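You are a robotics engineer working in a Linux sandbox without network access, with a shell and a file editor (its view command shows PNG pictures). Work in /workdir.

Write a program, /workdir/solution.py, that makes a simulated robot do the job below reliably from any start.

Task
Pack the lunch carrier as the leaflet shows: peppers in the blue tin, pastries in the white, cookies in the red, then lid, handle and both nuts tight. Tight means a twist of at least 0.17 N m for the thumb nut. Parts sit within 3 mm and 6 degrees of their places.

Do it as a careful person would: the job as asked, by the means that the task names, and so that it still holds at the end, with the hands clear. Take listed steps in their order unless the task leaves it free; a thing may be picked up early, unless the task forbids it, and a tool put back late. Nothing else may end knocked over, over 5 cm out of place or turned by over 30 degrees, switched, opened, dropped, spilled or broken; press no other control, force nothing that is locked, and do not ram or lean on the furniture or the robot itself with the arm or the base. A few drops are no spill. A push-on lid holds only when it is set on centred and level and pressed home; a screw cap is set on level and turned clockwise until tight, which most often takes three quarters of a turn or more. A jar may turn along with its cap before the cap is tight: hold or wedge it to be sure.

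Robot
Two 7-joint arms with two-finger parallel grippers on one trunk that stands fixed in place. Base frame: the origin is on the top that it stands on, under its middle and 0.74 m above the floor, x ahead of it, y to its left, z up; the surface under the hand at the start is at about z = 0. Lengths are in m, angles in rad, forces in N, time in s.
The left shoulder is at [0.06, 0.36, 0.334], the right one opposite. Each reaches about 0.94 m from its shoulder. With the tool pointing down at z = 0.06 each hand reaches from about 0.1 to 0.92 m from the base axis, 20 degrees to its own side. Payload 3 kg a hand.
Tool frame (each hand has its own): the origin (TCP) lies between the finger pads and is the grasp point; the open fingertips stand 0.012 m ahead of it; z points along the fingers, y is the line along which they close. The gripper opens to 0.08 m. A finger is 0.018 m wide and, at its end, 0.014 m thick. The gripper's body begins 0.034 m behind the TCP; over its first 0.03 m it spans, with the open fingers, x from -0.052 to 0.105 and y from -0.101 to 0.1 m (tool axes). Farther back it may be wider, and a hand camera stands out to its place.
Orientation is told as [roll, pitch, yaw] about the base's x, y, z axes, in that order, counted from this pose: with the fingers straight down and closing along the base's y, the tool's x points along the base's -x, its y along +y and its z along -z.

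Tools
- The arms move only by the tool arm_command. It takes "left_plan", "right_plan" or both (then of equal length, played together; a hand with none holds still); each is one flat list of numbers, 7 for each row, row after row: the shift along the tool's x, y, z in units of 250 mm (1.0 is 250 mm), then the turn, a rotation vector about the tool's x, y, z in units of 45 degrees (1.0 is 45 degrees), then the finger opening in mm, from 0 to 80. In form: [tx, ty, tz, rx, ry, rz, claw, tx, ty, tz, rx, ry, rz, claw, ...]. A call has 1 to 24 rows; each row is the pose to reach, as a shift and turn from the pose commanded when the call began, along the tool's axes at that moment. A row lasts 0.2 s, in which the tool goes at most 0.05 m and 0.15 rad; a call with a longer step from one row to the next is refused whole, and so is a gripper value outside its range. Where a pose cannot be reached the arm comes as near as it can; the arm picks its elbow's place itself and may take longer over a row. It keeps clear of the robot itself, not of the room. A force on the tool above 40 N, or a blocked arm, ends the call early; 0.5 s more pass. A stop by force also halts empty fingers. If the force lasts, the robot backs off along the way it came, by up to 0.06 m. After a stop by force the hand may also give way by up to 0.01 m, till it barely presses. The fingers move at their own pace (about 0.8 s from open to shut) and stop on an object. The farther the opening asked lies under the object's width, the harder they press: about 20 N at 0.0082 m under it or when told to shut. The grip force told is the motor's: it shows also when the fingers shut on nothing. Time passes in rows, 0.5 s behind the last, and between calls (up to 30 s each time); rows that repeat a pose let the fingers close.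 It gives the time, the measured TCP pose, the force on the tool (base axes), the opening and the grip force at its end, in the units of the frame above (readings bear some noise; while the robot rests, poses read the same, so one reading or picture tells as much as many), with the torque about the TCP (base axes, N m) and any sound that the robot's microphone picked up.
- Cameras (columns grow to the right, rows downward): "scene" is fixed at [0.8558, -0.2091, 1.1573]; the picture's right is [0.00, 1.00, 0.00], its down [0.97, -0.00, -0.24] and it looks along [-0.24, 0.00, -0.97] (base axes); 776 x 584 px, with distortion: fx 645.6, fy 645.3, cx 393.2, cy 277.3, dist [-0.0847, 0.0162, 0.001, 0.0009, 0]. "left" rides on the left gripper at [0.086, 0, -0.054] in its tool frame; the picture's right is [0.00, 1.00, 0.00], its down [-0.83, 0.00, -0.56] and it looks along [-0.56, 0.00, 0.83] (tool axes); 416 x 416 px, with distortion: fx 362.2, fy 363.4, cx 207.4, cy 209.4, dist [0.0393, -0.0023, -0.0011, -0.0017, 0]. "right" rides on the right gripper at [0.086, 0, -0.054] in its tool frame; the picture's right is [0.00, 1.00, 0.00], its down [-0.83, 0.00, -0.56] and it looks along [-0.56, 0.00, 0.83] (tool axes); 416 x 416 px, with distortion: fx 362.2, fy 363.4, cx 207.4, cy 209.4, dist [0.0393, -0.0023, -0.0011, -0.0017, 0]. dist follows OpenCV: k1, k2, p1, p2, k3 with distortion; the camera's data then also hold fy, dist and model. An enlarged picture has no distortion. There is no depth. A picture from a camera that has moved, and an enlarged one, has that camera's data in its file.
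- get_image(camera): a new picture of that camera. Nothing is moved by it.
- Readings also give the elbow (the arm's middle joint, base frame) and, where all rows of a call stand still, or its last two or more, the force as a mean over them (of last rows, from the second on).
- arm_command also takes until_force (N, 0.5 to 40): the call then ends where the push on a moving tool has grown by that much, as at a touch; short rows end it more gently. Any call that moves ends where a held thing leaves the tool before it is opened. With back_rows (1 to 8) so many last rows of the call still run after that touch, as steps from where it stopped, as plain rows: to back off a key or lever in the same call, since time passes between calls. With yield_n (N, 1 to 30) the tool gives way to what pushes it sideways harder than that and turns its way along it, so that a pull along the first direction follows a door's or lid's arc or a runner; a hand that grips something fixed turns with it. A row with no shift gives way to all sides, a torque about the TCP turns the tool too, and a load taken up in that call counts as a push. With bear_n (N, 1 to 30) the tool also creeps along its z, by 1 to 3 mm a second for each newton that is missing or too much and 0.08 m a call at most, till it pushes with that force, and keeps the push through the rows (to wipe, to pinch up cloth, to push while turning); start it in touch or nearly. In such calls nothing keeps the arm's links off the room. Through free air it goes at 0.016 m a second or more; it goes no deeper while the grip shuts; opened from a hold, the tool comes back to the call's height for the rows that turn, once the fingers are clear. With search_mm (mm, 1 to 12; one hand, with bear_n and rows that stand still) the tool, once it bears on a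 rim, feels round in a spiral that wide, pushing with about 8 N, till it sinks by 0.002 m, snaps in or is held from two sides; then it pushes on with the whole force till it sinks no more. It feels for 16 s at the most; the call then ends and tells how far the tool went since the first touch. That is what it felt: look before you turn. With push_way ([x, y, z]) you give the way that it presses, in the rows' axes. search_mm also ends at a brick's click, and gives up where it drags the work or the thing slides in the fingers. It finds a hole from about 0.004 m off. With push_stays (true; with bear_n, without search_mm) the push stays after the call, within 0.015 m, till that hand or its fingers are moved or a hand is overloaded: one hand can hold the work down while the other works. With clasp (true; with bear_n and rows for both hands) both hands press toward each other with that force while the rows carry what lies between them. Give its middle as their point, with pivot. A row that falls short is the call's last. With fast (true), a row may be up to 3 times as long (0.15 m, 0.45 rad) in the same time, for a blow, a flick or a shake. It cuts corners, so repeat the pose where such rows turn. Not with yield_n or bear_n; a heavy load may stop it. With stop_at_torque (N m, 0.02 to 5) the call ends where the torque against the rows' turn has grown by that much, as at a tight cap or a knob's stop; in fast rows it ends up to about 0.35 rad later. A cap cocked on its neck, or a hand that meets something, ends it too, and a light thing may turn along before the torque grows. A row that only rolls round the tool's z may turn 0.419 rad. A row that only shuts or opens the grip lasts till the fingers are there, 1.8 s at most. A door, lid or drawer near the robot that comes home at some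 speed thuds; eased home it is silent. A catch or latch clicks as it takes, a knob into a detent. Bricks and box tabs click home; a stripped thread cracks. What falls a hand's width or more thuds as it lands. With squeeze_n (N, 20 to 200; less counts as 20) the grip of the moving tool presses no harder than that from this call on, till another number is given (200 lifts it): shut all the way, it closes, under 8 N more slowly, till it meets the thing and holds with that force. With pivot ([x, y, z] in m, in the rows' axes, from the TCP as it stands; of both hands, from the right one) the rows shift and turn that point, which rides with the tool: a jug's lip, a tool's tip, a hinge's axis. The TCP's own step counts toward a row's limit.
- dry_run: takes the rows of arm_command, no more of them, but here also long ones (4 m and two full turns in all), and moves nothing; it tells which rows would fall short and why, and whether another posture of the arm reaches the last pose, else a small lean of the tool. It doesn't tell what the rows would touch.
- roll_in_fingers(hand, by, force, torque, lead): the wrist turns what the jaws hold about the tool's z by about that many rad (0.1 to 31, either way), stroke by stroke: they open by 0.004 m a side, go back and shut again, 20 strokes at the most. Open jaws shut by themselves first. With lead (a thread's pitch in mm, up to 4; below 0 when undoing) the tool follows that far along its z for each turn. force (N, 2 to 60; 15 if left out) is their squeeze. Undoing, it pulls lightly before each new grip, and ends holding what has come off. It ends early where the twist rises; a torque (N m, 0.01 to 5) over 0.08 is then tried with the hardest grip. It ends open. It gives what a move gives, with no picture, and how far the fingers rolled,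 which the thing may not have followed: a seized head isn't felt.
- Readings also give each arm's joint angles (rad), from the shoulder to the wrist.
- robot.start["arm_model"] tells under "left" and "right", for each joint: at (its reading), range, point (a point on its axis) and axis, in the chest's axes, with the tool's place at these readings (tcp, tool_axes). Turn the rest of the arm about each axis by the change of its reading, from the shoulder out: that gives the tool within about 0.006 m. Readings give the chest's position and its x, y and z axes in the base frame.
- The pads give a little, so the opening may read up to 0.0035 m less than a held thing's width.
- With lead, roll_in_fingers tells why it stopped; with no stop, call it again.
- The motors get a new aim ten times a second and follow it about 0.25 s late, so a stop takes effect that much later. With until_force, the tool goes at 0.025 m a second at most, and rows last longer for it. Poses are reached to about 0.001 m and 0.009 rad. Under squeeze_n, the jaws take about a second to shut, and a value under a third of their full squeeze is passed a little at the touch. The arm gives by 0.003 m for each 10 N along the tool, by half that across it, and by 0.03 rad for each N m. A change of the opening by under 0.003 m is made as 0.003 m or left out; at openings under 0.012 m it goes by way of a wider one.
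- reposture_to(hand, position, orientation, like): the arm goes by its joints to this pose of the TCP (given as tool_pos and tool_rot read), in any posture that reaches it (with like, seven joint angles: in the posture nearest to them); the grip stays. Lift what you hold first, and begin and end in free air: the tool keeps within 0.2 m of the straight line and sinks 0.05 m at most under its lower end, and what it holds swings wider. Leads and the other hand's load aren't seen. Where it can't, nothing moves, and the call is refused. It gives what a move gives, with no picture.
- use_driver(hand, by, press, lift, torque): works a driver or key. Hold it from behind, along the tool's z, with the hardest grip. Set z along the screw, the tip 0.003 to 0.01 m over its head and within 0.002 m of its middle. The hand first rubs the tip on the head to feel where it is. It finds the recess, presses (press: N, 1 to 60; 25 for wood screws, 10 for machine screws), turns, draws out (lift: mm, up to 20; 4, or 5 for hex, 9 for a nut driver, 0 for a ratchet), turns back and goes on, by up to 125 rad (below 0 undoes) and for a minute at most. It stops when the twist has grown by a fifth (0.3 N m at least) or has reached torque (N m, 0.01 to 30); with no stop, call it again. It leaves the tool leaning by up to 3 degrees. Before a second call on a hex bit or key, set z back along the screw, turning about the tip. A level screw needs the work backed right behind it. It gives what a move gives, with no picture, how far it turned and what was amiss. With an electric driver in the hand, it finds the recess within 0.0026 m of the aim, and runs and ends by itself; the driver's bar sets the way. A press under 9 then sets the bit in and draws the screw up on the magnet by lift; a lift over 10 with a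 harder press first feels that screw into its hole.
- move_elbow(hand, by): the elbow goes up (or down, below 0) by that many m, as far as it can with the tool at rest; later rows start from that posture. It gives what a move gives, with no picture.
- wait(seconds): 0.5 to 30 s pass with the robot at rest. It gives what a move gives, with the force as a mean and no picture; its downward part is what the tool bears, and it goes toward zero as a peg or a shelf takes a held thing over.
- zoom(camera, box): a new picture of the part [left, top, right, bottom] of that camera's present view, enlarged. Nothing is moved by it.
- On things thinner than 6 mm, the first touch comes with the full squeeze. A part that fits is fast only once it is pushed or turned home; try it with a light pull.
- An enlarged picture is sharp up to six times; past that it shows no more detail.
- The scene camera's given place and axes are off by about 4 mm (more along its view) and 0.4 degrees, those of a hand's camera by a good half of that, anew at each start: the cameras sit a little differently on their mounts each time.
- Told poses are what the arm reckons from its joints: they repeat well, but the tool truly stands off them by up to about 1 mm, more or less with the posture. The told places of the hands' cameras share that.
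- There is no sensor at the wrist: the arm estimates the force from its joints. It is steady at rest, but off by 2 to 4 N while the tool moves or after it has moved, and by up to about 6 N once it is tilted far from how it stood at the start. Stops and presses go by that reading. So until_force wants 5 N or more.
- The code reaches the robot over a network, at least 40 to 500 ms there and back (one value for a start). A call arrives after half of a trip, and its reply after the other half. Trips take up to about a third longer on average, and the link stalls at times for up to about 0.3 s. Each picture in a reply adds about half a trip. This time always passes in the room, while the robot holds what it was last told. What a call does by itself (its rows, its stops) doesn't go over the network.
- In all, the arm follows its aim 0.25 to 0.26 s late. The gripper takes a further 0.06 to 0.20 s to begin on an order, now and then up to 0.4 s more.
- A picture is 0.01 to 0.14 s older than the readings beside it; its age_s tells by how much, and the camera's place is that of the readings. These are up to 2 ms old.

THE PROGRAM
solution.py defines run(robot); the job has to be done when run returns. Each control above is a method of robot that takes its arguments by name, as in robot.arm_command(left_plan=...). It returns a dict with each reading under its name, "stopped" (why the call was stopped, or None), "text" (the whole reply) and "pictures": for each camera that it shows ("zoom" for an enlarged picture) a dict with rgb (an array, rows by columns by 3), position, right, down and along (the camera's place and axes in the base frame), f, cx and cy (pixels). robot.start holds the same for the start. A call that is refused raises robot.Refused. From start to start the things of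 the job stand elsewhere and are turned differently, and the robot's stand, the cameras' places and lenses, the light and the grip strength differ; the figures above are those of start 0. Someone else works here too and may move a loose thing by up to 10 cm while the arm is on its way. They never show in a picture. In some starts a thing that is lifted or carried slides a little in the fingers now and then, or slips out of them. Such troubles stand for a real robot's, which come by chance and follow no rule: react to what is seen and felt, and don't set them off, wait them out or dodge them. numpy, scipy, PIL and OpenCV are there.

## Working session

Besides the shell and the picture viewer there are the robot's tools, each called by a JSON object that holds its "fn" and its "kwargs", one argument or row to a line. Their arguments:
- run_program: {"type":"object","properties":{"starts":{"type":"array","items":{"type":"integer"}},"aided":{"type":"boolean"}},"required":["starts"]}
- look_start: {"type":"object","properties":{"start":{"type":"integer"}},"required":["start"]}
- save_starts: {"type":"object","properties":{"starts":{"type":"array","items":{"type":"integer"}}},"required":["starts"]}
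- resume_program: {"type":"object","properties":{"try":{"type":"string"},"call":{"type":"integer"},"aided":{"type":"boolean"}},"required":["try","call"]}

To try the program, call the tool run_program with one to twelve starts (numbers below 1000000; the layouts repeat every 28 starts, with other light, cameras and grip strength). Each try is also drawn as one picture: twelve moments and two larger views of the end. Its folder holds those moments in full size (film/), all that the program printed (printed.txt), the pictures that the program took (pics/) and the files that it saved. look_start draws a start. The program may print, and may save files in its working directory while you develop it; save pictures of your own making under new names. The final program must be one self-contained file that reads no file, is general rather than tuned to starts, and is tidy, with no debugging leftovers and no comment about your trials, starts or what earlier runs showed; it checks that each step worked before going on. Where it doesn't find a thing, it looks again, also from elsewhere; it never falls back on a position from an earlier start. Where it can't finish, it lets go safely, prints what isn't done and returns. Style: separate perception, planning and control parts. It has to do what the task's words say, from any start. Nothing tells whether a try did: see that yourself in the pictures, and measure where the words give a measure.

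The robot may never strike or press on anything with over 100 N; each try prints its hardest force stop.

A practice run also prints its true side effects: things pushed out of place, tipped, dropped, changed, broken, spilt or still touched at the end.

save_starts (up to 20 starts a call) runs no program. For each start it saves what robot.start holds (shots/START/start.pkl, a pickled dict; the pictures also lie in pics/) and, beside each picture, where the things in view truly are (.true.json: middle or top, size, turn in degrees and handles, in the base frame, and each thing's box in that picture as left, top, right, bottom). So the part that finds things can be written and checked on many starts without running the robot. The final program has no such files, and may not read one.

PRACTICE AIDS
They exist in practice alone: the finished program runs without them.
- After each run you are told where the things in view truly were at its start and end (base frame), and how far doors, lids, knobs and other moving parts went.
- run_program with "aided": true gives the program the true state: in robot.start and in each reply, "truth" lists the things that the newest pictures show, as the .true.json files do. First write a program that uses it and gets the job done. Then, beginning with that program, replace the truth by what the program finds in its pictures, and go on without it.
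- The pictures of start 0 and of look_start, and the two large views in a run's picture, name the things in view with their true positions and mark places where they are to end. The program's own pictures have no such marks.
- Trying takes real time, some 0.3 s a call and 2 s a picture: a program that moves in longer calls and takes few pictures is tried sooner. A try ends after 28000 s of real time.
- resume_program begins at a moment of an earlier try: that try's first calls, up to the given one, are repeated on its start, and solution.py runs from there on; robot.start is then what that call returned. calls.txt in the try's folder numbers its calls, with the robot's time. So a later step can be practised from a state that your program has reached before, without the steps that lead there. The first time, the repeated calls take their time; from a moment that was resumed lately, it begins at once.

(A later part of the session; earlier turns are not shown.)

```bash
cd /workdir && cat src/e_control.py
```

```text
# ======================================================================================================
# Control: routes to arm commands
# ======================================================================================================

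ROWS_PER_CALL = 24
WRIST_MIDDLE, WRIST_SPAN = -45 * DEG, 164 * DEG  # the last joint's range, to either side of its middle
TOUCH = 6.0  # newtons
HOVER = (ROD_TOP + 14) * MM  # the height of a part's base over the carrier, before it goes down


class Mishap(Exception):
    """A step did not go as planned."""


class Arm:
    """One arm: its latest readings, its camera and what it carries."""

    def __init__(self, robot, side):
        self.robot, self.side = robot, side
        self.sign = 1 if side == 'left' else -1
        self.shoulder = np.array(robot.start['chest position']) + robot.start['arm_model'][side]['point'][0]
        self.lens = robot.start['pictures'][side]
        self.parking = Pose(self.shoulder + (0.42, self.sign * 0.14, 0.02), DOWN)
        self.mount = None  # the correction of the camera's told place, once it is calibrated
        self.other = None
        self.load = None  # the carried body, with its pose in the tool frame
        self.transfer = None  # how it was taken
        self.read(robot.start)
        self.aim, self.claw = self.tool, self.opening  # what the arm and the fingers were last told

    def read(self, reply):
        angles = Rotation.from_euler('xyz', reply[f'{self.side}_tool_rot'])
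        self.tool = Pose(reply[f'{self.side}_tool_pos'], angles.as_matrix() @ DOWN)
        self.opening = reply[f'{self.side}_gripper_width']
        self.squeeze = reply[f'{self.side}_gripper_force']
        self.torque = np.array(reply[f'{self.side}_ft_torque'])
        self.joints = np.array(reply[f'{self.side}_joint angles'])

    @property
    def carried(self):
        return self.load and self.load.at(self.tool @ self.load.pose)

    @property
    def pinching(self):
        """Whether the fingers have stopped on something."""
        return self.squeeze > 1.5 and self.opening > self.claw + 0.5 * MM

    def hold(self, body):
        self.load = body.at(self.tool.inverse() @ body.pose)

    def bringing(self, target):
        """The tool pose that brings the load to a pose. A round load keeps the spin at which it was taken."""
        return target @ self.load.pose.inverse()

    def hull(self, tool, opening=None):
        """Points all over the hand and under the arm's links; with no opening given, over the load too."""
        axis, back = tool.R[:, 2], tool(-Z * WRIST_BACK)
        forearm = elbow_between(self.shoulder, back) - back
        wrist = back + WRIST_OFFSET * unit(forearm - forearm @ axis * axis)
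        links = np.linspace(wrist, elbow_between(self.shoulder, wrist), 6)
        points = [(links[:, None] + LINK_BALL).reshape(-1, 3), tool(hand_skin(opening or max(self.opening, self.claw)))]
        if self.load and opening is None:
            points.append(tool(self.load.skin))
        return np.vstack(points)

    def distance(self, point):
        return float(np.linalg.norm((point - self.shoulder)[:2]))

    def wrist(self, tool):
        """About how far the last joint would stand off the middle of its range at a pose."""
        return wrap(self.sign * (heading_of(tool) - bearing(tool.p - self.shoulder)) - WRIST_MIDDLE)

    def swing(self, goal):
        """By how much the heading must change on the way to the goal, keeping within the wrist's range."""
        now = self.joints[6] - WRIST_MIDDLE
        now += wrap(self.wrist(self.tool) - now)
        sideways = wrap(bearing(goal.p - self.shoulder) - bearing(self.tool.p - self.shoulder))
        return self.sign * (self.wrist(goal) - now) + sideways

    def duration(self, start, goal):
        return 0.2 * max(np.linalg.norm(goal.p - start.p) / ROW_SHIFT, abs(self.wrist(goal) - self.wrist(start)) / ROW_TURN)

    def strain(self, tool):
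        """A charge, comparable to seconds, for a pose near the arm's limits."""
        stretch = np.linalg.norm(tool(-Z * WRIST_BACK) - self.shoulder)
        return np.inf if stretch > 0.84 else 30 * max(0, abs(self.wrist(tool)) - WRIST_SPAN + 0.35) + 100 * max(0, stretch - 0.72)

    def is_at(self, goal, distance=6 * MM, angle=2 * DEG):
        return all(np.less(self.tool.gap(goal), (distance, angle)))

    def plan(self, route):
        """A route's poses as rows, counted from the last aim. A number in a route sets the fingers."""
        rows, back, pose, claw, spin = [], self.aim.inverse(), self.aim, self.claw, np.zeros(3)
        for item in route:
            pose, claw = (item, claw) if isinstance(item, Pose) else (pose, item)
            step = back @ pose
            short = turn_vector(step.R)
            spin = min(short, short - 2 * np.pi * unit(short), key=lambda option: np.linalg.norm(option - spin))
            rows.append([*step.p / 0.25, *spin / (45 * DEG), float(np.clip(claw / MM, 0, 80))])
        return rows

    def reaches(self, goal):
        """Whether the arm can get over a pose and then down to it."""
        lead = Pose((*goal.p[:2], max(goal.p[2] + 0.05, 0.21)), goal.R)
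        route = sweep(self.tool, lead, self.swing(lead), 10)[1:] + [goal]
        reply = self.robot.dry_run(**{f'{self.side}_plan': np.ravel(self.plan(route)).tolist()})
        return 'fall short' not in reply['text']

    def run(self, route, **options):
        """Play a route. Returns why it was stopped, if it was."""
        return play({self: route}, **options)

    def go(self, *goals, pace=1.0, **options):
        """Go straight through some poses. Returns why the move was stopped, if it was."""
        for _ in range(3):
            stopped = self.run(straight(self.aim, *goals, pace=pace), **options)
            if not slipped(stopped):
                return stopped
            goals = goals[-1:]
        raise Mishap('the grip does not hold')

    def rise(self, height, pace=1.0):
        if self.go(self.aim.raised(height), pace=pace):
            raise Mishap('the hand is held down')

    def clear_off(self):
        """Go straight up until the load is higher than the rods, or the empty hand higher than the whole carrier."""
        missing = (HOVER if self.load else HOVER + 25 * MM) - self.hull(self.tool)[:, 2].min()
        if missing > 2 * MM:
            self.rise(missing)

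    def feel(self, *goals, force=TOUCH):
        """Go straight through some poses, slowly. Returns whether a touch of that force ended the move."""
        return bool(self.go(*goals, pace=0.5, until_force=force))

    def grip(self, kind):
        """Close on a part. Food is held by the opening alone, which is asked for again where the fingers overshoot."""
        claw = HOLDS[kind].claw * MM
        for _ in range(3):
            self.run([claw], squeeze_n=20 if kind in FOODS else 200)
            if self.opening > claw - 1.5 * MM:
                break

    def let_go(self, opening):
        self.run([opening])
        self.load = self.transfer = None

    def roll(self, start, angle):
        """Rows that only turn the tool about its own axis; clockwise, seen from above, for a positive angle."""
        count = int(abs(angle) / ROW_ROLL) + 1
        return [start.spun(angle * (k + 1) / count) for k in range(count)]

    def blinds(self):
        return [(solid, pose, 2 * MM) for solid, pose in hand_pieces(self.tool, self.opening)]

    def look(self, centre=None, radius=None):
        """A picture from the hand's camera; enlarged round a ball, if one is given."""
        if centre is None:
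            picture = self.robot.get_image(camera=self.side)['pictures'][self.side]
        else:
            seen = (self.tool @ CAMERA @ (self.mount or Pose())).inverse()(centre)
            depth, edge = max(seen[2], 0.03), min(self.lens['rgb'].shape[:2])
            half = np.clip(self.lens['f'] * radius / depth * np.linalg.norm(seen) / depth, edge / 12, edge / 2)
            middle = np.clip(seen[:2] / depth * self.lens['f'] + (self.lens['cx'], self.lens['cy']), half, edge - half)
            box = np.r_[middle - half, middle + half].round().astype(int).tolist()
            picture = self.robot.zoom(camera=self.side, box=box)['pictures']['zoom']
        return View(picture, self.mount, self.blinds()[:2 * len(FINGER)] + self.other.blinds())


def slipped(stopped):
    """Whether a call ended because the grip went slack. A light grip does that without losing its load, too."""
    return 'left the tool' in (stopped or '')


def play(routes, **options):
    """Play one call's worth of the routes of one or both arms together. Returns why it was stopped, if it was."""
    plans = {arm: arm.plan(route[:ROWS_PER_CALL]) for arm, route in routes.items()}
    count = max(map(len, plans.values()))
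    flat = {f'{arm.side}_plan': np.ravel(rows + rows[-1:] * (count - len(rows))).tolist() for arm, rows in plans.items()}
    reply = next(iter(plans)).robot.arm_command(**flat, **options)
    for arm, rows in plans.items():
        arm.read(reply)
        arm.other.read(reply)
        last = np.array(rows[-1])
        arm.aim, arm.claw = arm.aim @ Pose(last[:3] * 0.25, turn(last[3:6], 45 * DEG)), last[6] * MM
        on_course = not reply['stopped'] and arm.is_at(arm.aim, 2 * MM, DEG)
        arm.aim = arm.aim.toward(arm.tool, 0.35 if on_course else 1)  # the joints move in steps, so readings scatter
    return reply['stopped']


# ======================================================================================================
# Control: what the two arms do together, guided by their cameras
# ======================================================================================================

TOURS = (  # what the left and the right camera look at: x, y, the distance, and the slant in degrees
    [((0.48, 0.15, 0.56, 15), (0.46, -0.42, 0.60, 22)), ((0.52, 0.25, 0.45, 0), (0.48, -0.28, 0.52, 0)),
     ((0.52, 0.03, 0.45, 0), (0.50, -0.52, 0.52, 0))],
    [((0.62, 0.00, 0.45, 15), (0.58, -0.60, 0.50, 15)), ((0.60, 0.40, 0.45, 15), (0.55, -0.20, 0.45, 15)),
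     ((0.42, 0.35, 0.50, 0), (0.34, -0.30, 0.50, 0))],
)


class Crew:
    """Both arms, and what they know of the table."""

    def __init__(self, robot):
        self.robot = robot
        self.left, self.right = self.arms = Arm(robot, 'left'), Arm(robot, 'right')
        self.left.other, self.right.other = self.right, self.left
        self.table = Table()

    def travel(self, goals):
        """Take one or both hands through free air to their goals."""
        terrain = Terrain(self.table.bodies(), 15 * MM)
        for _ in range(8):
            routes = {arm: transit(arm.aim, goal, arm.swing(goal), terrain, arm.hull) for arm, goal in goals.items()
                      if not arm.is_at(goal, 3 * MM, DEG)}
            stopped = routes and play(routes)
            if slipped(stopped):
                for arm in routes:
                    if arm.load:
                        self.check_load(arm)
            elif stopped:
                raise Mishap(f'a move was stopped: {stopped}')
            elif all(len(route) <= ROWS_PER_CALL for route in routes.values()):
                break
        if not all(arm.is_at(goal, 15 * MM, 4 * DEG) for arm, goal in goals.items()):
            raise Mishap('a hand did not get to its goal')

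    def post(self, arm):
        return min(watch_posts(self.table.frame, arm.sign), key=lambda post: arm.duration(arm.tool, post))

    def make_way(self, arm, points):
        """Take the other hand out of the way of this one, which is going to work at some points."""
        def clear(pose):
            return all(arm.sign * (point - pose.p)[1] > 0.08 and np.linalg.norm((point - pose.p)[:2]) > 0.24 for point in points)

        if not clear(arm.other.tool):
            posts = sorted(watch_posts(self.table.frame, -arm.sign), key=lambda post: arm.other.duration(arm.other.tool, post))
            self.travel({arm.other: next(filter(clear, posts), arm.other.parking)})

    def watch(self, arm, centre, radius, count):
        """Pictures from one or both of an arm's watch posts."""
        views = []
        for post in sorted(watch_posts(self.table.frame, arm.sign), key=lambda post: arm.duration(arm.tool, post))[:count]:
            if not arm.is_at(post, 20 * MM, 4 * DEG):
                self.travel({arm: post})
            views.append(arm.look(centre, radius))
        return views

    def survey(self):
        """Look the table over, from a second set of places too if need be, and find everything anew."""
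        shots = []
        for tour in TOURS:
            for stop in tour:
                self.travel({arm: eye_pose(np.array([x, y, 0]), distance, 0, slant * DEG)
                             for arm, (x, y, distance, slant) in zip(self.arms, stop)})
                shots += [(arm, arm.look()) for arm in self.arms]
            views = [view for _, view in shots]
            if self.table.locate_carrier(views):
                for arm, view in shots:
                    view.mount = arm.mount or self.calibrate(arm)
                if self.table.locate_parts(views):
                    return
        if not self.table.carrier:
            raise Mishap('the frame is not to be seen')

    def calibrate(self, arm):
        """Find how a camera sits on its mount, by looking at the frame from three sides."""
        frame, views = self.table.frame, []
        self.make_way(arm, [frame.centre + 0.2 * side * Y for side in SIDES])
        for turned, distance in ((80, 0.25), (0, 0.32), (-80, 0.25)):
            heading = bearing(frame.centre - arm.shoulder) + arm.sign * turned * DEG
            self.travel({arm: eye_pose(frame.centre, distance, heading, CAMERA_TILT)})
            views.append(arm.look(frame.centre, 0.115))
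        fit_well([frame], views, [RESTING], 6 * MM, calibrate=True)
        if frame.quality < PRESENT:
            raise Mishap('the frame is not where it was seen')
        arm.mount = views[0].mount
        return arm.mount

    def look_round(self, centre, distance):
        """Two pictures of a spot from above, taken from two sides by the nearer arm."""
        arm = min(self.arms, key=lambda arm: arm.distance(centre))
        self.make_way(arm, [centre - 0.1 * arm.sign * Y])
        views, ahead = [], bearing(centre - arm.shoulder)
        for heading in sorted((ahead - 50 * DEG, ahead + 50 * DEG), key=lambda heading: abs(wrap(heading - heading_of(arm.tool)))):
            self.travel({arm: eye_pose(centre, distance, heading, 30 * DEG)})
            views.append(arm.look())
        return views

    def inspect(self, body):
        """Look at a part on the table, or round where it lay, and note how it lies now."""
        others = [other for other in self.table.bodies(but=body) if other not in self.table.mats]
        found = find(self.look_round(body.centre, 0.24 + body.shape.radius), {body.kind: 1}, self.table.mats, others)
        if not found:
            raise Mishap(f'the {body.kind} is not where it was seen')
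        body.pose = found[0].pose

    def choose(self, body, grips, targets, drop=0.0):
        """The best way to bring a body to one of the targets that an arm can really go, if there is any."""
        favourite = self.right if body.kind in (*TIN_HEIGHT, 'lid') else self.left
        verdicts = {}

        def within_reach(way, pose):
            key = (way.arm, *pose.p.round(4), *pose.R.round(3).ravel())
            if key not in verdicts and len(verdicts) < 40:
                self.make_way(way.arm, [way.pick.p, way.target.p])
                verdicts[key] = way.arm.reaches(pose)
            return verdicts.get(key)

        ways = transfers((favourite, favourite.other), body, grips, targets, self.table.bodies(but=body), drop)
        return next((way for way in ways if within_reach(way, way.release) and within_reach(way, way.pick)), None)

    def pick(self, body, way):
        """Take a part up. Returns False, with its pose corrected, if it doesn't lie as was thought."""
        arm, grip = way.arm, way.grip
        lead = (70 if body.kind in TIN_HEIGHT else 45) * MM
        self.make_way(arm, [way.pick.p])
        arm.claw = grip.wide
        self.travel({arm: way.pick.raised(lead)})
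        others = [other for other in self.table.bodies(but=body) if other not in self.table.fixtures]
        seen = refit(body.at(way.origin), [arm.look()], None if self.table.lodges(body) else self.table.mats, others)
        pick = seen.pose @ grip.pose
        if seen.quality < PRESENT:
            self.inspect(body)
            return False
        body.pose = seen.pose
        if any(np.greater(pick.gap(way.pick), (7 * MM, 10 * DEG))):
            return False
        if arm.feel(pick.raised(lead - 15 * MM), pick):
            raise Mishap(f'the fingers met something on their way down to the {body.kind}')
        arm.grip(body.kind)
        self.table.loose.remove(body)
        arm.hold(seen.at(seen.pose.shifted(arm.tool.R[:, 1] * ((arm.tool.p - pick.p) @ arm.tool.R[:, 1]))))
        arm.transfer = Transfer(arm, grip, seen.pose, way.target)
        arm.rise(25 * MM, pace=0.4)
        self.check_load(arm)
        return True

    def check_load(self, arm):
        """See that the load is still in the fingers, and how. Returns by what angle it has turned in them."""
        held, view = arm.carried, arm.look()
        fit_well([held], [view], [belief((2.5, 0.5, 2.5), (1.5, 4, 1.5), arm.tool.R)], 4 * MM)
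        if held.quality * paint_match(held, [view]) < PRESENT:
            raise Mishap(f'the {held.kind} is not in the fingers')
        turned = held.pose.gap(arm.carried.pose)[1]
        arm.hold(held)
        return turned

    def set_down(self, arm, target):
        """Stand the load on the table."""
        self.make_way(arm, [target.p])
        self.travel({arm: arm.bringing(target).raised(25 * MM)})
        arm.feel(arm.bringing(target).raised(MM))
        self.table.loose.append(arm.load.at(target))
        arm.let_go(arm.transfer.grip.wide)
        arm.rise(40 * MM)

    def free_hands(self):
        """Put back what a hand holds, and take both hands up and away from what they were at."""
        for arm in self.arms:
            if arm.load and arm.pinching:
                origin = arm.load.at(arm.transfer.origin)
                if self.table.lodges(origin):
                    spot = free_spots(self.table, origin, origin.shape.radius)[0]
                    origin = origin.at(Pose(spot, turn(Z, origin.pose.yaw)))
                arm.clear_off()
                self.set_down(arm, origin.pose)
            elif arm.load or arm.pinching:
                arm.let_go(arm.opening + 4 * MM)
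            arm.clear_off()

    def gauge(self, arm, views, base):
        """Measure the load and a part of the carrier in the same pictures, so that the cameras' errors cancel."""
        held, seen = arm.carried, base.at(base.pose)
        scenery = [body for body in self.table.carrier if body is not base]
        fit_well([held, seen], views, [belief((2.5, 0.8, 2.5), (1.5, 4, 2.5), arm.tool.R), STANDING], 3.5 * MM, scenery)
        if seen.quality < PRESENT:
            raise Mishap('the carrier is not where it was seen')
        if held.quality < PRESENT:
            raise Mishap(f'the {held.kind} is not in the fingers')
        arm.hold(held)
        self.table.follow(base, seen.pose)
```

```bash
cd /workdir && cat src/f_job.py dev/wrap.py dev/build.py dev/t13.py
```

```text
# ======================================================================================================
# The job
# ======================================================================================================

ATTEMPTS = 4
ALLOWED_SHIFT, ALLOWED_TURN = 3 * MM, 6 * DEG
TIGHT = 0.3  # newton metres, well over what counts as tight
MOST_STROKES = 30


class Packer(Crew):
    """The steps of the leaflet."""

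    def fetch(self, place):
        """Take up a part for a place, standing it up first if it has fallen over. Returns the arm that holds it."""
        inspected = set()
        for _ in range(8):
            spare = [body for body in self.table.loose if body.kind == place.kind]
            if not spare:
                raise Mishap(f'no {place.kind} is to be seen')
            lodged = [body for body in spare if self.table.lodges(body)]
            body = min(lodged or spare, key=lambda body: body.pose.tilt + np.linalg.norm(body.centre - self.table.frame.centre))
            if body.pose.tilt > 3 * DEG and body not in inspected and not lodged:
                self.inspect(body)
                inspected.add(body)
            drop = FOOD_DROP if place.kind in FOODS else 0.0
            way = None if body.fallen else self.choose(body, usual_grips(body.kind), place.poses(self.table), drop)
            if not way:
                self.rearrange(body)
            elif self.pick(body, way):
                return way.arm
        raise Mishap(f'no {place.kind} could be taken up')

    def rearrange(self, body):
        """Stand a part upright on a free spot; if the hand can't, at least move it there as it lies."""
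        spots = free_spots(self.table, body, body.shape.radius + 5 * MM)[:6]
        upright = [Pose(spot, turn(Z, yaw)) for spot in spots for yaw in HEADINGS[::2]]
        way = self.choose(body, righting_grips(body) if body.fallen else cramped_grips(body), upright)
        if not way and body.fallen:
            lying = [at_rest(body.at(Pose(pose.p, pose.R @ body.pose.R)), self.table.mats).pose for pose in upright]
            way = self.choose(body, cramped_grips(body), lying)
        if not way:
            raise Mishap(f'there is no room for the hand at the {body.kind}')
        if self.pick(body, way):
            self.set_down(way.arm, way.target)

    def target(self, arm, place):
        return place.nearest(self.table, arm.transfer.target)

    def over(self, arm, place, height):
        """The tool pose that holds the load over its place, with its base at a height."""
        target = self.target(arm, place)
        return arm.bringing(target.raised(height - target.p[2]))

    def fill(self, place):
        """Put a piece of food into the topmost tin."""
        arm, tin = self.fetch(place), self.table.top
        self.travel({arm: self.over(arm, place, HOVER), arm.other: self.post(arm.other)})
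        side_view = self.watch(arm.other, (tin.centre + arm.tool.p) / 2, 0.12, 1)
        self.gauge(arm, [arm.look(), *side_view], tin)
        goal = release_pose(arm, self.target(arm, place), self.table.carrier)
        if arm.feel(goal.raised(HOVER - goal.p[2]), goal):
            raise Mishap(f'the {place.kind} met something on its way into the {tin.kind}')
        arm.let_go(arm.transfer.grip.slack)
        arm.clear_off()
        self.confirm(place, [arm.look(tin.centre, 0.085)])

    def line_up(self, arm, place):
        """Hold the load over its place, and measure how it stands to the part that it must meet."""
        self.travel({arm: self.over(arm, place, HOVER), arm.other: self.post(arm.other)})
        if place.kind == 'nut':
            views = [arm.look(), *self.watch(arm.other, arm.carried.pose.p - Z * 20 * MM, 50 * MM, 2)]
        else:
            views = self.watch(arm.other, self.table.frame.pose.p + Z * 0.155, 0.105, 2)
        self.gauge(arm, views, place.base(self.table))

    def stack(self, place):
        """Slip a tin, the handle or a nut over the rods, or set the lid on its tin."""
        arm = self.fetch(place)
        seat, entry = self.target(arm, place).p[2], place.entry(self.table)
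        for _ in range(ATTEMPTS):
            self.line_up(arm, place)
            inside = max(entry - 10 * MM, place.rest(self.table) + 2 * MM)
            if not arm.feel(self.over(arm, place, HOVER - 4 * MM), self.over(arm, place, inside)):
                if self.check_load(arm) < 4 * DEG:
                    break
            arm.clear_off()
        else:
            raise Mishap(f'the {place.kind} does not go on')
        arm.feel(arm.aim.raised(seat - 4 * MM - arm.carried.pose.p[2]), force=10)
        if arm.carried.pose.p[2] > place.rest(self.table) + 4 * MM:
            raise Mishap(f'the {place.kind} sticks on its way down')
        if place.kind == 'nut':
            return self.tighten(arm, place)
        arm.let_go(arm.transfer.grip.wide)
        arm.clear_off()
        self.confirm(place, self.watch(arm.other, place.poses(self.table)[0].p + Z * 0.01, 0.11, 2))

    def tighten(self, arm, place):
        """Turn the nut in the fingers down its rod, stroke by stroke, until it resists."""
        seat = self.target(arm, place)
        middle = Pose((*arm.carried.pose.p[:2], seat.p[2]), seat.R) @ arm.transfer.grip.pose
        wide = arm.transfer.grip.width + 6 * MM
        arm.let_go(wide)
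        arm.go(middle)
        back = -STROKE / 2
        for _ in range(MOST_STROKES):
            rows = arm.roll(arm.aim, back)
            arm.run([wide, *rows, rows[-1], 0.0], squeeze_n=200)
            if arm.run(arm.roll(arm.aim, STROKE), stop_at_torque=TIGHT):
                break
            back = -STROKE
        arm.let_go(wide)
        arm.clear_off()
        self.confirm(place, self.watch(arm.other, seat.p, 0.06, 2))

    def confirm(self, place, views):
        """Check in some pictures that a part sits in its place, and note it as packed."""
        base = place.base(self.table)
        part, seen = Body(place.kind, place.poses(self.table)[0]), base.at(base.pose)
        scenery = [body for body in self.table.carrier if body is not base]
        fit_well([part, seen], views, [LOOSE if len(views) > 1 else STANDING, STANDING], 3.5 * MM, scenery)
        if seen.quality < PRESENT:
            raise Mishap('the carrier is not where it was seen')
        self.table.follow(base, seen.pose)
        shift, angle = place.error(self.table, part)
        if part.quality * paint_match(part, views, scenery) < PRESENT or shift > ALLOWED_SHIFT or angle > ALLOWED_TURN:
            raise Mishap(f'the {place.kind} does not sit in its place')
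        self.table.carrier.append(part.at(part.pose.levelled(place.poses(self.table)[0].p[2])))

    def recover(self, place):
        """Free the hands and take stock after a mishap. Returns whether the place has been filled after all."""
        self.free_hands()
        self.survey()
        self.table.loose = [body for body in self.table.loose if not self.table.lodges(body)]
        if sum(body.kind == place.kind for body in self.table.loose + self.table.carrier) < PARTS[place.kind]:
            spot = place.poses(self.table)[0]
            views = self.look_round(spot.p + Z * 0.02, 0.3)
            try:
                self.confirm(place, views)
                return True
            except Mishap:
                self.table.loose += filter(None, [find_lodged(views, place.kind, spot, self.table.carrier)])
        return False

    def pack(self, place):
        """Fill a place, trying again after mishaps. Returns whether it worked."""
        for attempt in range(ATTEMPTS):
            try:
                if not (attempt and self.recover(place)):
                    (self.fill if place.kind in FOODS else self.stack)(place)
                return True
            except (Mishap, self.robot.Refused) as trouble:
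                print(f'While packing a {place.kind}: {trouble}.')
        return False

    def retire(self):
        """Let go of everything and take both hands away from the table."""
        self.free_hands()
        self.travel({arm: arm.parking for arm in self.arms})


def run(robot):
    packer, places = Packer(robot), leaflet_order()
    try:
        packer.survey()
        while places and packer.pack(places[0]):
            places.pop(0)
        packer.retire()
    except (Mishap, robot.Refused) as trouble:
        print(f'Giving up: {trouble}.')
    print('Not packed: ' + ', '.join(place.kind for place in places) if places else 'The carrier is packed.')


# ---------------------------------------------------------------- development wrapper
import base64, pickle, time, sys, traceback
np.set_printoptions(precision=2, suppress=True, linewidth=200)
CALLS, CLOCK, SHOT = [0], [0.0], [0]
def fmt(b): return f"{b.kind} p={np.round(b.pose.p*1000,2)} yaw={b.pose.yaw/DEG:.1f} tilt={b.pose.tilt/DEG:.1f} q={b.quality:.2f}"
LOG = open('log.txt', 'w')
def log(*a): print(f'[{CALLS[0]:4d} {CLOCK[0]:6.1f}]', *a, file=LOG, flush=True)
def say(*a): log(*a); print(f'[{CALLS[0]} {CLOCK[0]:.0f}]', *a)
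def draw(view, bodies, scenery=(), k=2):
    im = cv2.resize(np.ascontiguousarray(view.rgb[:, :, ::-1]), None, fx=k, fy=k, interpolation=cv2.INTER_CUBIC)
    for b in bodies:
        P, N = contours(view, b, blinds_of([o for o in (*bodies, *scenery) if o is not b]))
        for u in (view.project(P) if len(P) else ()):
            cv2.circle(im, tuple(np.round(((u + 0.5) * k - 0.5) * 16).astype(int)), 14, (0, 255, 0), -1, cv2.LINE_AA, 4)
    return im
class Spy:
    def __init__(self, robot, start): self._r, self.start, self.Refused = robot, start, robot.Refused
    def __getattr__(self, name):
        def call(**kw):
            r = getattr(self._r, name)(**kw)
            CALLS[0] += 1; CLOCK[0] = r.get('time_s', CLOCK[0])
            if name == 'dry_run':
                if 'fall short' in r['text']: log('   dry', list(kw), r['text'][:160].replace('\n', ' '))
            elif name not in ('get_image', 'zoom'):
                sides = [s for s in ('left', 'right') if f'{s}_plan' in kw or kw.get('hand') == s]
                extra = [l for l in r['text'].splitlines() if not l.startswith(('left', 'right', 'chest', 'time'))]
                log('   ', name[:3], {k: len(v) // 7 if 'plan' in k else v for k, v in kw.items()},
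                    *[f"{s[0]} {np.array(r[s + '_tool_pos']) * 1000} F{np.array(r[s + '_ft_force'])} Tz{r[s + '_ft_torque'][2]} w{r[s + '_gripper_width'] * 1000:.1f}/{r[s + '_gripper_force']}" for s in sides],
                    (r['stopped'] or '')[-110:], ' '.join(extra)[:200] if not r['stopped'] or len(extra) > 1 else '')
            return r
        return call
def plain(b): return (b.kind, b.pose.p.tolist(), b.pose.R.tolist())
def unplain(t): return Body(t[0], Pose(t[1], t[2]))
def plainview(v):
    return dict(png=cv2.imencode('.png', np.ascontiguousarray(v.rgb))[1], told=(v.told.p, v.told.R), mount=(v.mount.p, v.mount.R), focal=v.focal, middle=v.middle, lens=v.lens,
                blinds=[((FINGER + HAND).index(s), p.p, p.R, m) for s, p, m in v.blinds])
def shown(caller, before, bodies, views, scenery, extra='', **dump):
    SHOT[0] += 1
    log(f' fit{SHOT[0]:03d}', caller, '|', ' | '.join(f'{fmt(b)} d={(b.centre - a.centre) / MM} r={turn_vector(b.pose.R @ a.pose.R.T) / DEG}' for a, b in zip(before, bodies)),
        'slips', [np.round(v.slip / MM, 1).tolist() for v in views], extra)
    cv2.imwrite(f'fit{SHOT[0]:03d}_{caller}.jpg', np.hstack([cv2.resize(draw(v, bodies, scenery), (832, 832)) for v in views]), [cv2.IMWRITE_JPEG_QUALITY, 88])
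    pickle.dump(dict(dump, bodies=[plain(b) for b in before], after=[plain(b) for b in bodies], views=[plainview(v) for v in views], scenery=[plain(b) for b in scenery]), open(f'fit{SHOT[0]:03d}_{caller}.pkl', 'wb'))
_fit_well, _refit = fit_well, refit
def fit_well(bodies, views, beliefs, reach=4 * MM, scenery=(), calibrate=False):
    before, t = [b.at(b.pose) for b in bodies], time.process_time()
    _fit_well(bodies, views, beliefs, reach, scenery, calibrate)
    extra = f'paint {paint_match(bodies[0], views, scenery):.2f} cpu {time.process_time() - t:.1f}' + (f' mount {views[0].mount.p / MM} {turn_vector(views[0].mount.R) / DEG}' if calibrate else '')
    shown(sys._getframe(1).f_code.co_name, before, bodies, views, scenery, extra, beliefs=beliefs, reach=reach)
def refit(body, views, mats, scenery=(), reach=6 * MM):
    out = _refit(body, views, mats, scenery, reach)
    if sys._getframe(1).f_code.co_name == 'pick': shown('pick', [body], [out], views, scenery, mats=mats and [plain(b) for b in mats])
    return out
def traced(cls, name, describe=lambda *a: ''):
    inner = getattr(cls, name)
    def outer(self, *a, **k):
        log(name, *[x.kind if hasattr(x, 'kind') else x.side if hasattr(x, 'side') else '' for x in a])
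        t = time.process_time()
        try: out = inner(self, *a, **k)
        except Mishap as m:
            if not getattr(m, 'told', 0): log('MISHAP in', name, m); m.told = 1
            raise
        text = describe(self, out, *a)
        if text: log(name, '->', text, f'cpu {time.process_time() - t:.1f}')
        return out
    setattr(cls, name, outer)
def way_text(self, w, *a):
    if not w: return 'none'
    return f'{w.arm.side} pick {w.pick.p / MM} h{heading_of(w.pick) / DEG:.0f} lean {angle_between(w.pick.R[:, 2], -Z) / DEG:.0f} release {w.release.p / MM} h{heading_of(w.release) / DEG:.0f} lean {angle_between(w.release.R[:, 2], -Z) / DEG:.0f} gripcost {w.grip.cost}'
traced(Crew, 'choose', way_text)
traced(Crew, 'survey', lambda self, out: '\n' + '\n'.join(fmt(b) for b in self.table.bodies()))
traced(Crew, 'inspect', lambda self, out, body: fmt(body))
traced(Crew, 'pick', lambda self, out, *a: str(out))
traced(Crew, 'set_down')
traced(Crew, 'gauge', lambda self, out, arm, *a: f'load in tool {arm.load.pose.p / MM} nominal {arm.transfer.grip.pose.inverse().p / MM} rot {turn_vector(arm.load.pose.R @ arm.transfer.grip.pose.R) / DEG}')
traced(Packer, 'confirm', lambda self, out, place, *a: f'rel {place.base(self.table).pose.inverse()(self.table.carrier[-1].pose.p) / MM} want {place.spot} error {place.error(self.table, self.table.carrier[-1])[0] / MM:.1f} mm {place.error(self.table, self.table.carrier[-1])[1] / DEG:.1f} deg')
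for _n in ('fetch', 'rearrange', 'fill', 'stack', 'tighten', 'recover', 'retire'):
    if hasattr(Packer, _n): traced(Packer, _n)
def checkpoint(self):
    st = self.left.robot.start
    state = dict(calls=CALLS[0], shot=SHOT[0], table={k: [plain(b) for b in getattr(self.table, k)] for k in ('fixtures', 'loose', 'carrier')},
                 arms={a.side: (a.mount.p.tolist(), a.mount.R.tolist(), float(a.claw)) for a in self.arms},
                 start={'chest position': list(st['chest position']), 'arm_model': st['arm_model'],
                        'lens': {s: {k: st['pictures'][s][k] for k in ('f', 'cx', 'cy')} for s in ('left', 'right')}})
    open(f'state{len(self.table.carrier):02d}.txt', 'w').write(repr(state))
_pack = Packer.pack
def pack(self, place):
    n = len(self.table.carrier)
    if not any(a.load for a in self.arms): checkpoint(self)
    log('=====', n, place.kind, place.spot)
    if n >= STOP_AT: raise SystemExit
    done = _pack(self, place)
    log('packed' if done else 'FAILED', place.kind)
    return done
Packer.pack = pack
_run = run
def run(robot):
    global leaflet_order
    start = dict(robot.start)
    if STATE:
        if 'left_joint angles' not in start: start = dict(robot.wait(seconds=0.5)); STATE['calls'] += 1
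        CALLS[0], SHOT[0] = STATE['calls'], STATE['shot']
        start.update({k: v for k, v in STATE['start'].items() if k != 'lens'})
        start['pictures'] = {s: dict(v, rgb=np.zeros((416, 416, 3))) for s, v in STATE['start']['lens'].items()}
        _survey, _order = Crew.survey, leaflet_order
        def first_survey(self):
            Crew.survey = _survey
            for k, v in STATE['table'].items(): setattr(self.table, k, [unplain(t) for t in v])
            for a in self.arms:
                p, R, a.claw = STATE['arms'][a.side]; a.mount = Pose(p, R)
        Crew.survey = first_survey
        leaflet_order = lambda: _order()[len(STATE['table']['carrier']) - 1:]
    try: _run(Spy(robot, start))
    except SystemExit: say('stopped as asked')
    except Exception: log(traceback.format_exc()); print(traceback.format_exc()[-300:])
    say('end')
"""build.py [stop_at] [state file] [extra file]"""
import sys, glob
a = sys.argv[1:] + [''] * 3
src = ''.join(open(f).read() for f in sorted(glob.glob('/workdir/src/[a-z]_*.py')))
if a[0] != 'final':
    src += f"\nSTOP_AT = {a[0] or 99}\nSTATE = {open(a[1]).read() if a[1] not in ('', '-') else None}\n"
    if a[2]: src += open(a[2]).read()
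    src += open('/workdir/dev/wrap.py').read()
open('/workdir/solution.py', 'w').write(src)
compile(src, 'solution.py', 'exec')
exec(open('/workdir/dev/lib.py').read())
np.set_printoptions(precision=1, suppress=True)
class R: start=pickle.load(open('/workdir/shots/22/start.pkl','rb'))
arm=Arm(R,'left')
print(arm.shoulder, R.start['left_elbow'], elbow_between(arm.shoulder, arm.tool(-Z*WRIST_BACK)-0.06*X)*1000)
DET=pickle.load(open('v/det22.pkl','rb'))
h=[unplain(t) for t in DET['loose'] if t[0]=='handle'][0]; print(fmt(h))
fx=[unplain(t) for t in DET['fixtures']]
rooms={b.kind:Room([b]) for b in fx+[h]}
for g in cramped_grips(h)[::6]:
    t=h.pose@g.pose; H=arm.hull(t,g.wide)
    print(t.p/MM, (t.R[:,2]*100).round(), round(heading_of(t)/DEG), {k:round(r.terrains[-1].gap(H)/MM,1) for k,r in rooms.items() if k!='tin mat'})
```

```bash
cd /workdir && cat src/b_fit.py
```

```text
# ======================================================================================================
# Perception: pictures, and the fitting of known shapes to their edges
# ======================================================================================================

class View:
    """One picture with its camera. `blinds` are placed solids that may hide what is looked for."""

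    def __init__(self, picture, mount=None, blinds=()):
        self.rgb = np.asarray(picture['rgb'])
        axes = np.c_[picture['right'], picture['down'], picture['along']]
        self.told = Pose(picture['position'], Rotation.from_matrix(axes).as_matrix())
        self.mount = mount or Pose()
        self.focal = np.array([picture['f'], picture.get('fy', picture['f'])], float)
        self.middle = np.array([picture['cx'], picture['cy']], float)
        self.lens = np.array(picture.get('dist', np.zeros(5)), float)
        self.size = np.array(self.rgb.shape[1::-1])
        self.blinds = list(blinds)
        self.slip = np.zeros(3)
        red, green, blue = cv2.split(cv2.GaussianBlur(self.rgb.astype(np.float32), (0, 0), 0.8))
        self.tones = cv2.merge([(red + green + blue) / 3, 1.6 * (red - green), 1.6 * ((red + green) / 2 - blue)])

    @property
    def camera(self):
        return (self.told @ self.mount).shifted(self.slip)

    def project(self, points):
        local = self.camera.inverse()(np.atleast_2d(points))
        x, y = np.clip(local[:, :2] / np.maximum(local[:, 2:], 1e-3), -2, 2).T
        k1, k2, p1, p2, _ = self.lens
        r2 = x * x + y * y
        grow = 1 + k1 * r2 + k2 * r2 * r2
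        bent = np.c_[x * grow + 2 * p1 * x * y + p2 * (r2 + 2 * x * x),
                     y * grow + p1 * (r2 + 2 * y * y) + 2 * p2 * x * y]
        return bent * self.focal + self.middle

    def rays(self, pixels):
        matrix = np.array([[self.focal[0], 0, self.middle[0]], [0, self.focal[1], self.middle[1]], [0, 0, 1]])
        flat = cv2.undistortPoints(np.array(pixels, float).reshape(-1, 1, 2), matrix, self.lens)[:, 0]
        return unit(np.c_[flat, np.ones(len(flat))] @ self.camera.R.T)

    def on_plane(self, pixels, z):
        rays, eye = self.rays(pixels), self.camera.p
        return eye + rays * (z - eye[2]) / np.minimum(rays[:, 2:], -1e-3)

    def scale(self, point):
        """Pixels per metre at a point."""
        return self.focal[0] / max((point - self.camera.p) @ self.camera.R[:, 2], 0.02)

    @cached_property
    def free_area(self):
        """A mask of the picture without its border and its blinds."""
        mask = np.pad(np.ones(self.size[::-1] - 6, np.uint8), 3)
        for solid, pose, _ in self.blinds:
            if self.camera.inverse()(pose(solid.points))[:, 2].min() > 0.01:
                hull = cv2.convexHull(self.project(pose(solid.points)).astype(np.int32))
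                cv2.fillConvexPoly(mask, hull, 0)
        return cv2.erode(mask, np.ones((9, 9)))

    def inside(self, pixels, border=3):
        return ((pixels > border) & (pixels < self.size - 1 - border)).all(1)

    def sees(self, points, blinds=()):
        """Which points lie in the picture and are not hidden."""
        points = np.atleast_2d(points)
        seen, eye = self.inside(self.project(points)), self.camera.p
        for solid, pose, margin in itertools.chain(self.blinds, blinds):
            back = pose.inverse()
            seen &= ~solid.hides(back(points), back(eye), margin)
        return seen


def sample(image, pixels):
    pixels = np.asarray(pixels, np.float32)
    return cv2.remap(image, pixels[..., 0], pixels[..., 1], cv2.INTER_LINEAR, borderMode=cv2.BORDER_REPLICATE)


def blinds_of(bodies, margin=0.7 * MM):
    return [(solid, body.pose, margin) for body in bodies for solid in body.shape.solids]


def outline(view, points):
    """Evenly spaced points on the outline of a convex piece, with the outline's direction."""
    pixels = view.project(points)
    order = cv2.convexHull(pixels.astype(np.float32), returnPoints=False)[:, 0]
    order = np.append(order, order[0])
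    run = np.r_[0, np.cumsum(np.linalg.norm(np.diff(pixels[order], axis=0), axis=1))]
    count = int(np.clip(run[-1] / 4, 12, 110))
    stations = (np.arange(count) + 0.5) * run[-1] / count
    leg = np.clip(np.searchsorted(run, stations) - 1, 0, len(order) - 2)
    share = ((stations - run[leg]) / np.maximum(run[leg + 1] - run[leg], 1e-9))[:, None]
    start, end = points[order[leg]], points[order[leg + 1]]
    return start + share * (end - start), unit(end - start)


def contours(view, body, blinds=()):
    """The visible contour points of a body and their normals in the picture."""
    solids = body.shape.solids
    curves = [outline(view, body.pose(solid.points)) for solid in solids if solid.drawn]
    curves += [(body.pose(points), tangents @ body.pose.R.T) for points, tangents in body.shape.edges]
    points, tangents = (np.vstack(part) for part in zip(*curves))
    lifted = points + unit(view.camera.p - points) * 2.5 * MM
    seen = view.sees(lifted, [(solid, body.pose, -0.35 * MM) for solid in solids] + list(blinds))
    points, tangents = points[seen], tangents[seen]
    run = unit(view.project(points + tangents * 1e-4) - view.project(points))
    return points, np.c_[run[:, 1], -run[:, 0]]


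def edge_peaks(view, pixels, normals, reach):
    """Along each normal, the offsets and strengths (0 to 1) of the clearest edges within reach."""
    step = max(1.0, reach / 16)
    offsets = np.arange(-reach - 2 * step, reach + 2.01 * step, step)
    along = np.c_[-normals[:, 1], normals[:, 0]][:, None]
    spots = pixels[:, None] + offsets[None, :, None] * normals[:, None]
    profile = sum(sample(view.tones, spots + side * 1.5 * along) for side in (-1, 0, 1)) / 3
    slope = np.linalg.norm(profile[:, 2:] - profile[:, :-2], axis=2) / (profile[:, 1:-1, 0] + 50)
    before, here, after = slope[:, :-2], slope[:, 1:-1], slope[:, 2:]
    strength = np.where((here >= before) & (here > after), here ** 2 / (here ** 2 + 0.11 ** 2), 0)
    fine = 0.5 * (before - after) / np.minimum(before - 2 * here + after, -1e-9)
    best = np.argsort(-strength * np.exp(-0.5 * (offsets[2:-2] / reach) ** 2), axis=1)[:, :4]
    rows = np.arange(len(pixels))[:, None]
    return offsets[2:-2][best] + step * np.clip(fine[rows, best], -1, 1), strength[rows, best]


def belief(shifts, turns, axes=np.eye(3)):
    """How firmly a pose is known, from its spreads in millimetres and degrees along and about some axes."""
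    spreads = np.broadcast_to(shifts, 3) * MM, np.broadcast_to(turns, 3) * DEG
    return block_diag(*(axes @ np.diag(spread ** -2.0) @ axes.T for spread in spreads))


LOOSE = belief(5, 10)
RESTING = belief((20, 20, 0.02), (0.01, 0.01, 20))  # flat on its support, anywhere
STANDING = belief((2.5, 2.5, 0.02), (0.01, 0.01, 1.5))  # flat on its support, about where it was last seen
MOUNTED, FIXED = belief(2, 0.3), belief(1e-4, 1e-5)
PRESENT = 0.38  # the least quality of a fit that counts
EDGE_NOISE = 2.0  # pixels; neighbouring samples share their errors, so this is set high


def fit(bodies, views, beliefs, reach=4 * MM, scenery=(), calibrate=False, nudge=()):
    """Move the bodies until their contours lie on the pictures' edges. Returns the merit of the outcome.

    `beliefs` tells for each body how firmly its present pose is known. Each view may slip off its told place a little;
    with `calibrate`, the mount of the camera that took them is fitted too. `nudge` offsets the start of the search.
    Each body's quality is set to the share of its contour that found an edge.
    """
    starts = [Pose(body.centre, body.pose.R) for body in bodies]
    first_view, first_mount = 6 * len(bodies), 6 * len(bodies) + 3 * len(views)
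    slip = (0.4 if calibrate else 1.2) * MM
    prior = block_diag(*beliefs, np.eye(3 * len(views)) / slip ** 2, MOUNTED if calibrate else FIXED)

    def offsets():
        moves = [np.r_[body.centre - start.p, turn_vector(body.pose.R @ start.R.T)] for body, start in zip(bodies, starts)]
        mount = np.r_[views[0].mount.p, turn_vector(views[0].mount.R)] * calibrate
        return np.concatenate(moves + [view.slip for view in views] + [mount])

    def move(change):
        for b, body in enumerate(bodies):
            rotation = turn(change[6 * b + 3:6 * b + 6]) @ body.pose.R
            body.pose = Pose(body.centre + change[6 * b:6 * b + 3] - rotation @ body.shape.centre, rotation)
        for v, view in enumerate(views):
            view.slip = view.slip + change[first_view + 3 * v:first_view + 3 * v + 3]
            if calibrate:
                view.mount = view.mount @ Pose(change[first_mount:first_mount + 3], turn(change[first_mount + 3:]))

    move(np.r_[nudge, np.zeros(len(prior) - len(nudge))] - offsets() * (np.arange(len(prior)) >= first_view))
    for narrowing in (1.0, 0.5, 0.25, 0.1):
        marks = []
        for (b, body), (v, view) in itertools.product(enumerate(bodies), enumerate(views)):
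            others = blinds_of([other for other in (*bodies, *scenery) if other is not body])
            points, normals = contours(view, body, others)
            if len(points) > 5:
                span = max(3.0, reach * narrowing * view.scale(body.centre))
                pixels = view.project(points)
                peaks, strengths = edge_peaks(view, pixels, normals, span)
                targets = (pixels * normals).sum(1)[:, None] + peaks
                marks.append((b, v, body.pose.inverse()(points), normals, targets, strengths, span))
        for tightening in (0.6, 0.45, 0.33):
            normal_matrix, pull, support = prior.copy(), -prior @ offsets(), np.zeros((len(bodies), 2))
            for b, v, local, normals, targets, strengths, span in marks:
                body, view = bodies[b], views[v]
                points, camera = body.pose(local), view.camera
                misses = targets - (view.project(points) * normals).sum(1)[:, None]
                likely = strengths * np.exp(-0.5 * (misses / (span * tightening)) ** 2)
                miss = (likely * misses).sum(1) / (likely.sum(1) + 1e-9)
                weight = likely.sum(1) / (likely.sum(1) + 0.25) / max(EDGE_NOISE, span * tightening) ** 2
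                seen = camera.inverse()(points)
                slope = np.c_[normals, -(normals * seen[:, :2]).sum(1) / seen[:, 2]] * view.focal[0] / seen[:, 2:]
                world = slope @ camera.R.T
                jacobian = np.c_[world, np.cross(points - body.centre, world), -world, -slope, -np.cross(seen, slope)]
                if body.shape.round:
                    jacobian[:, 3:6] -= np.outer(jacobian[:, 3:6] @ body.pose.R[:, 2], body.pose.R[:, 2])
                slots = np.r_[6 * b + np.arange(6), first_view + 3 * v + np.arange(3), first_mount + np.arange(6)]
                normal_matrix[np.ix_(slots, slots)] += jacobian.T @ (jacobian * weight[:, None])
                pull[slots] += jacobian.T @ (weight * miss)
                tolerance = max(1.2, 0.4 * MM * view.scale(body.centre))
                support[b] += (strengths * np.exp(-0.5 * (misses / tolerance) ** 2)).max(1).sum(), len(points)
            move(np.linalg.solve(normal_matrix, pull))
    for body, (found, sought) in zip(bodies, support):
        body.quality = found / max(sought, 25)
    return sum(body.quality for body in bodies) - 0.003 * offsets() @ prior @ offsets()


def fit_well(bodies, views, beliefs, reach=4 * MM, scenery=(), calibrate=False):
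    """Fit from several starts and keep the best outcome, since a contour may lock on to a neighbouring edge."""
    poses, nudges = [body.pose for body in bodies], [()]
    for b, (body, firmness) in enumerate(zip(bodies, beliefs)):
        for block, step in ((np.s_[:3], 4 * MM), (np.s_[3:], 5 * DEG))[:1 if body.shape.round else 2]:
            values, axes = np.linalg.eigh(firmness[block, block])
            nudges += [np.r_[np.zeros(6 * b + (block.start or 0)), side * step * axis]
                       for value, axis in zip(values, axes.T) if value ** -0.5 > 0.39 * step for side in SIDES]

    def merit(nudge):
        for body, pose in zip(bodies, poses):
            body.pose = pose
        return fit(bodies, views, beliefs, reach, scenery, calibrate, nudge)

    merit(max(nudges, key=merit))
```

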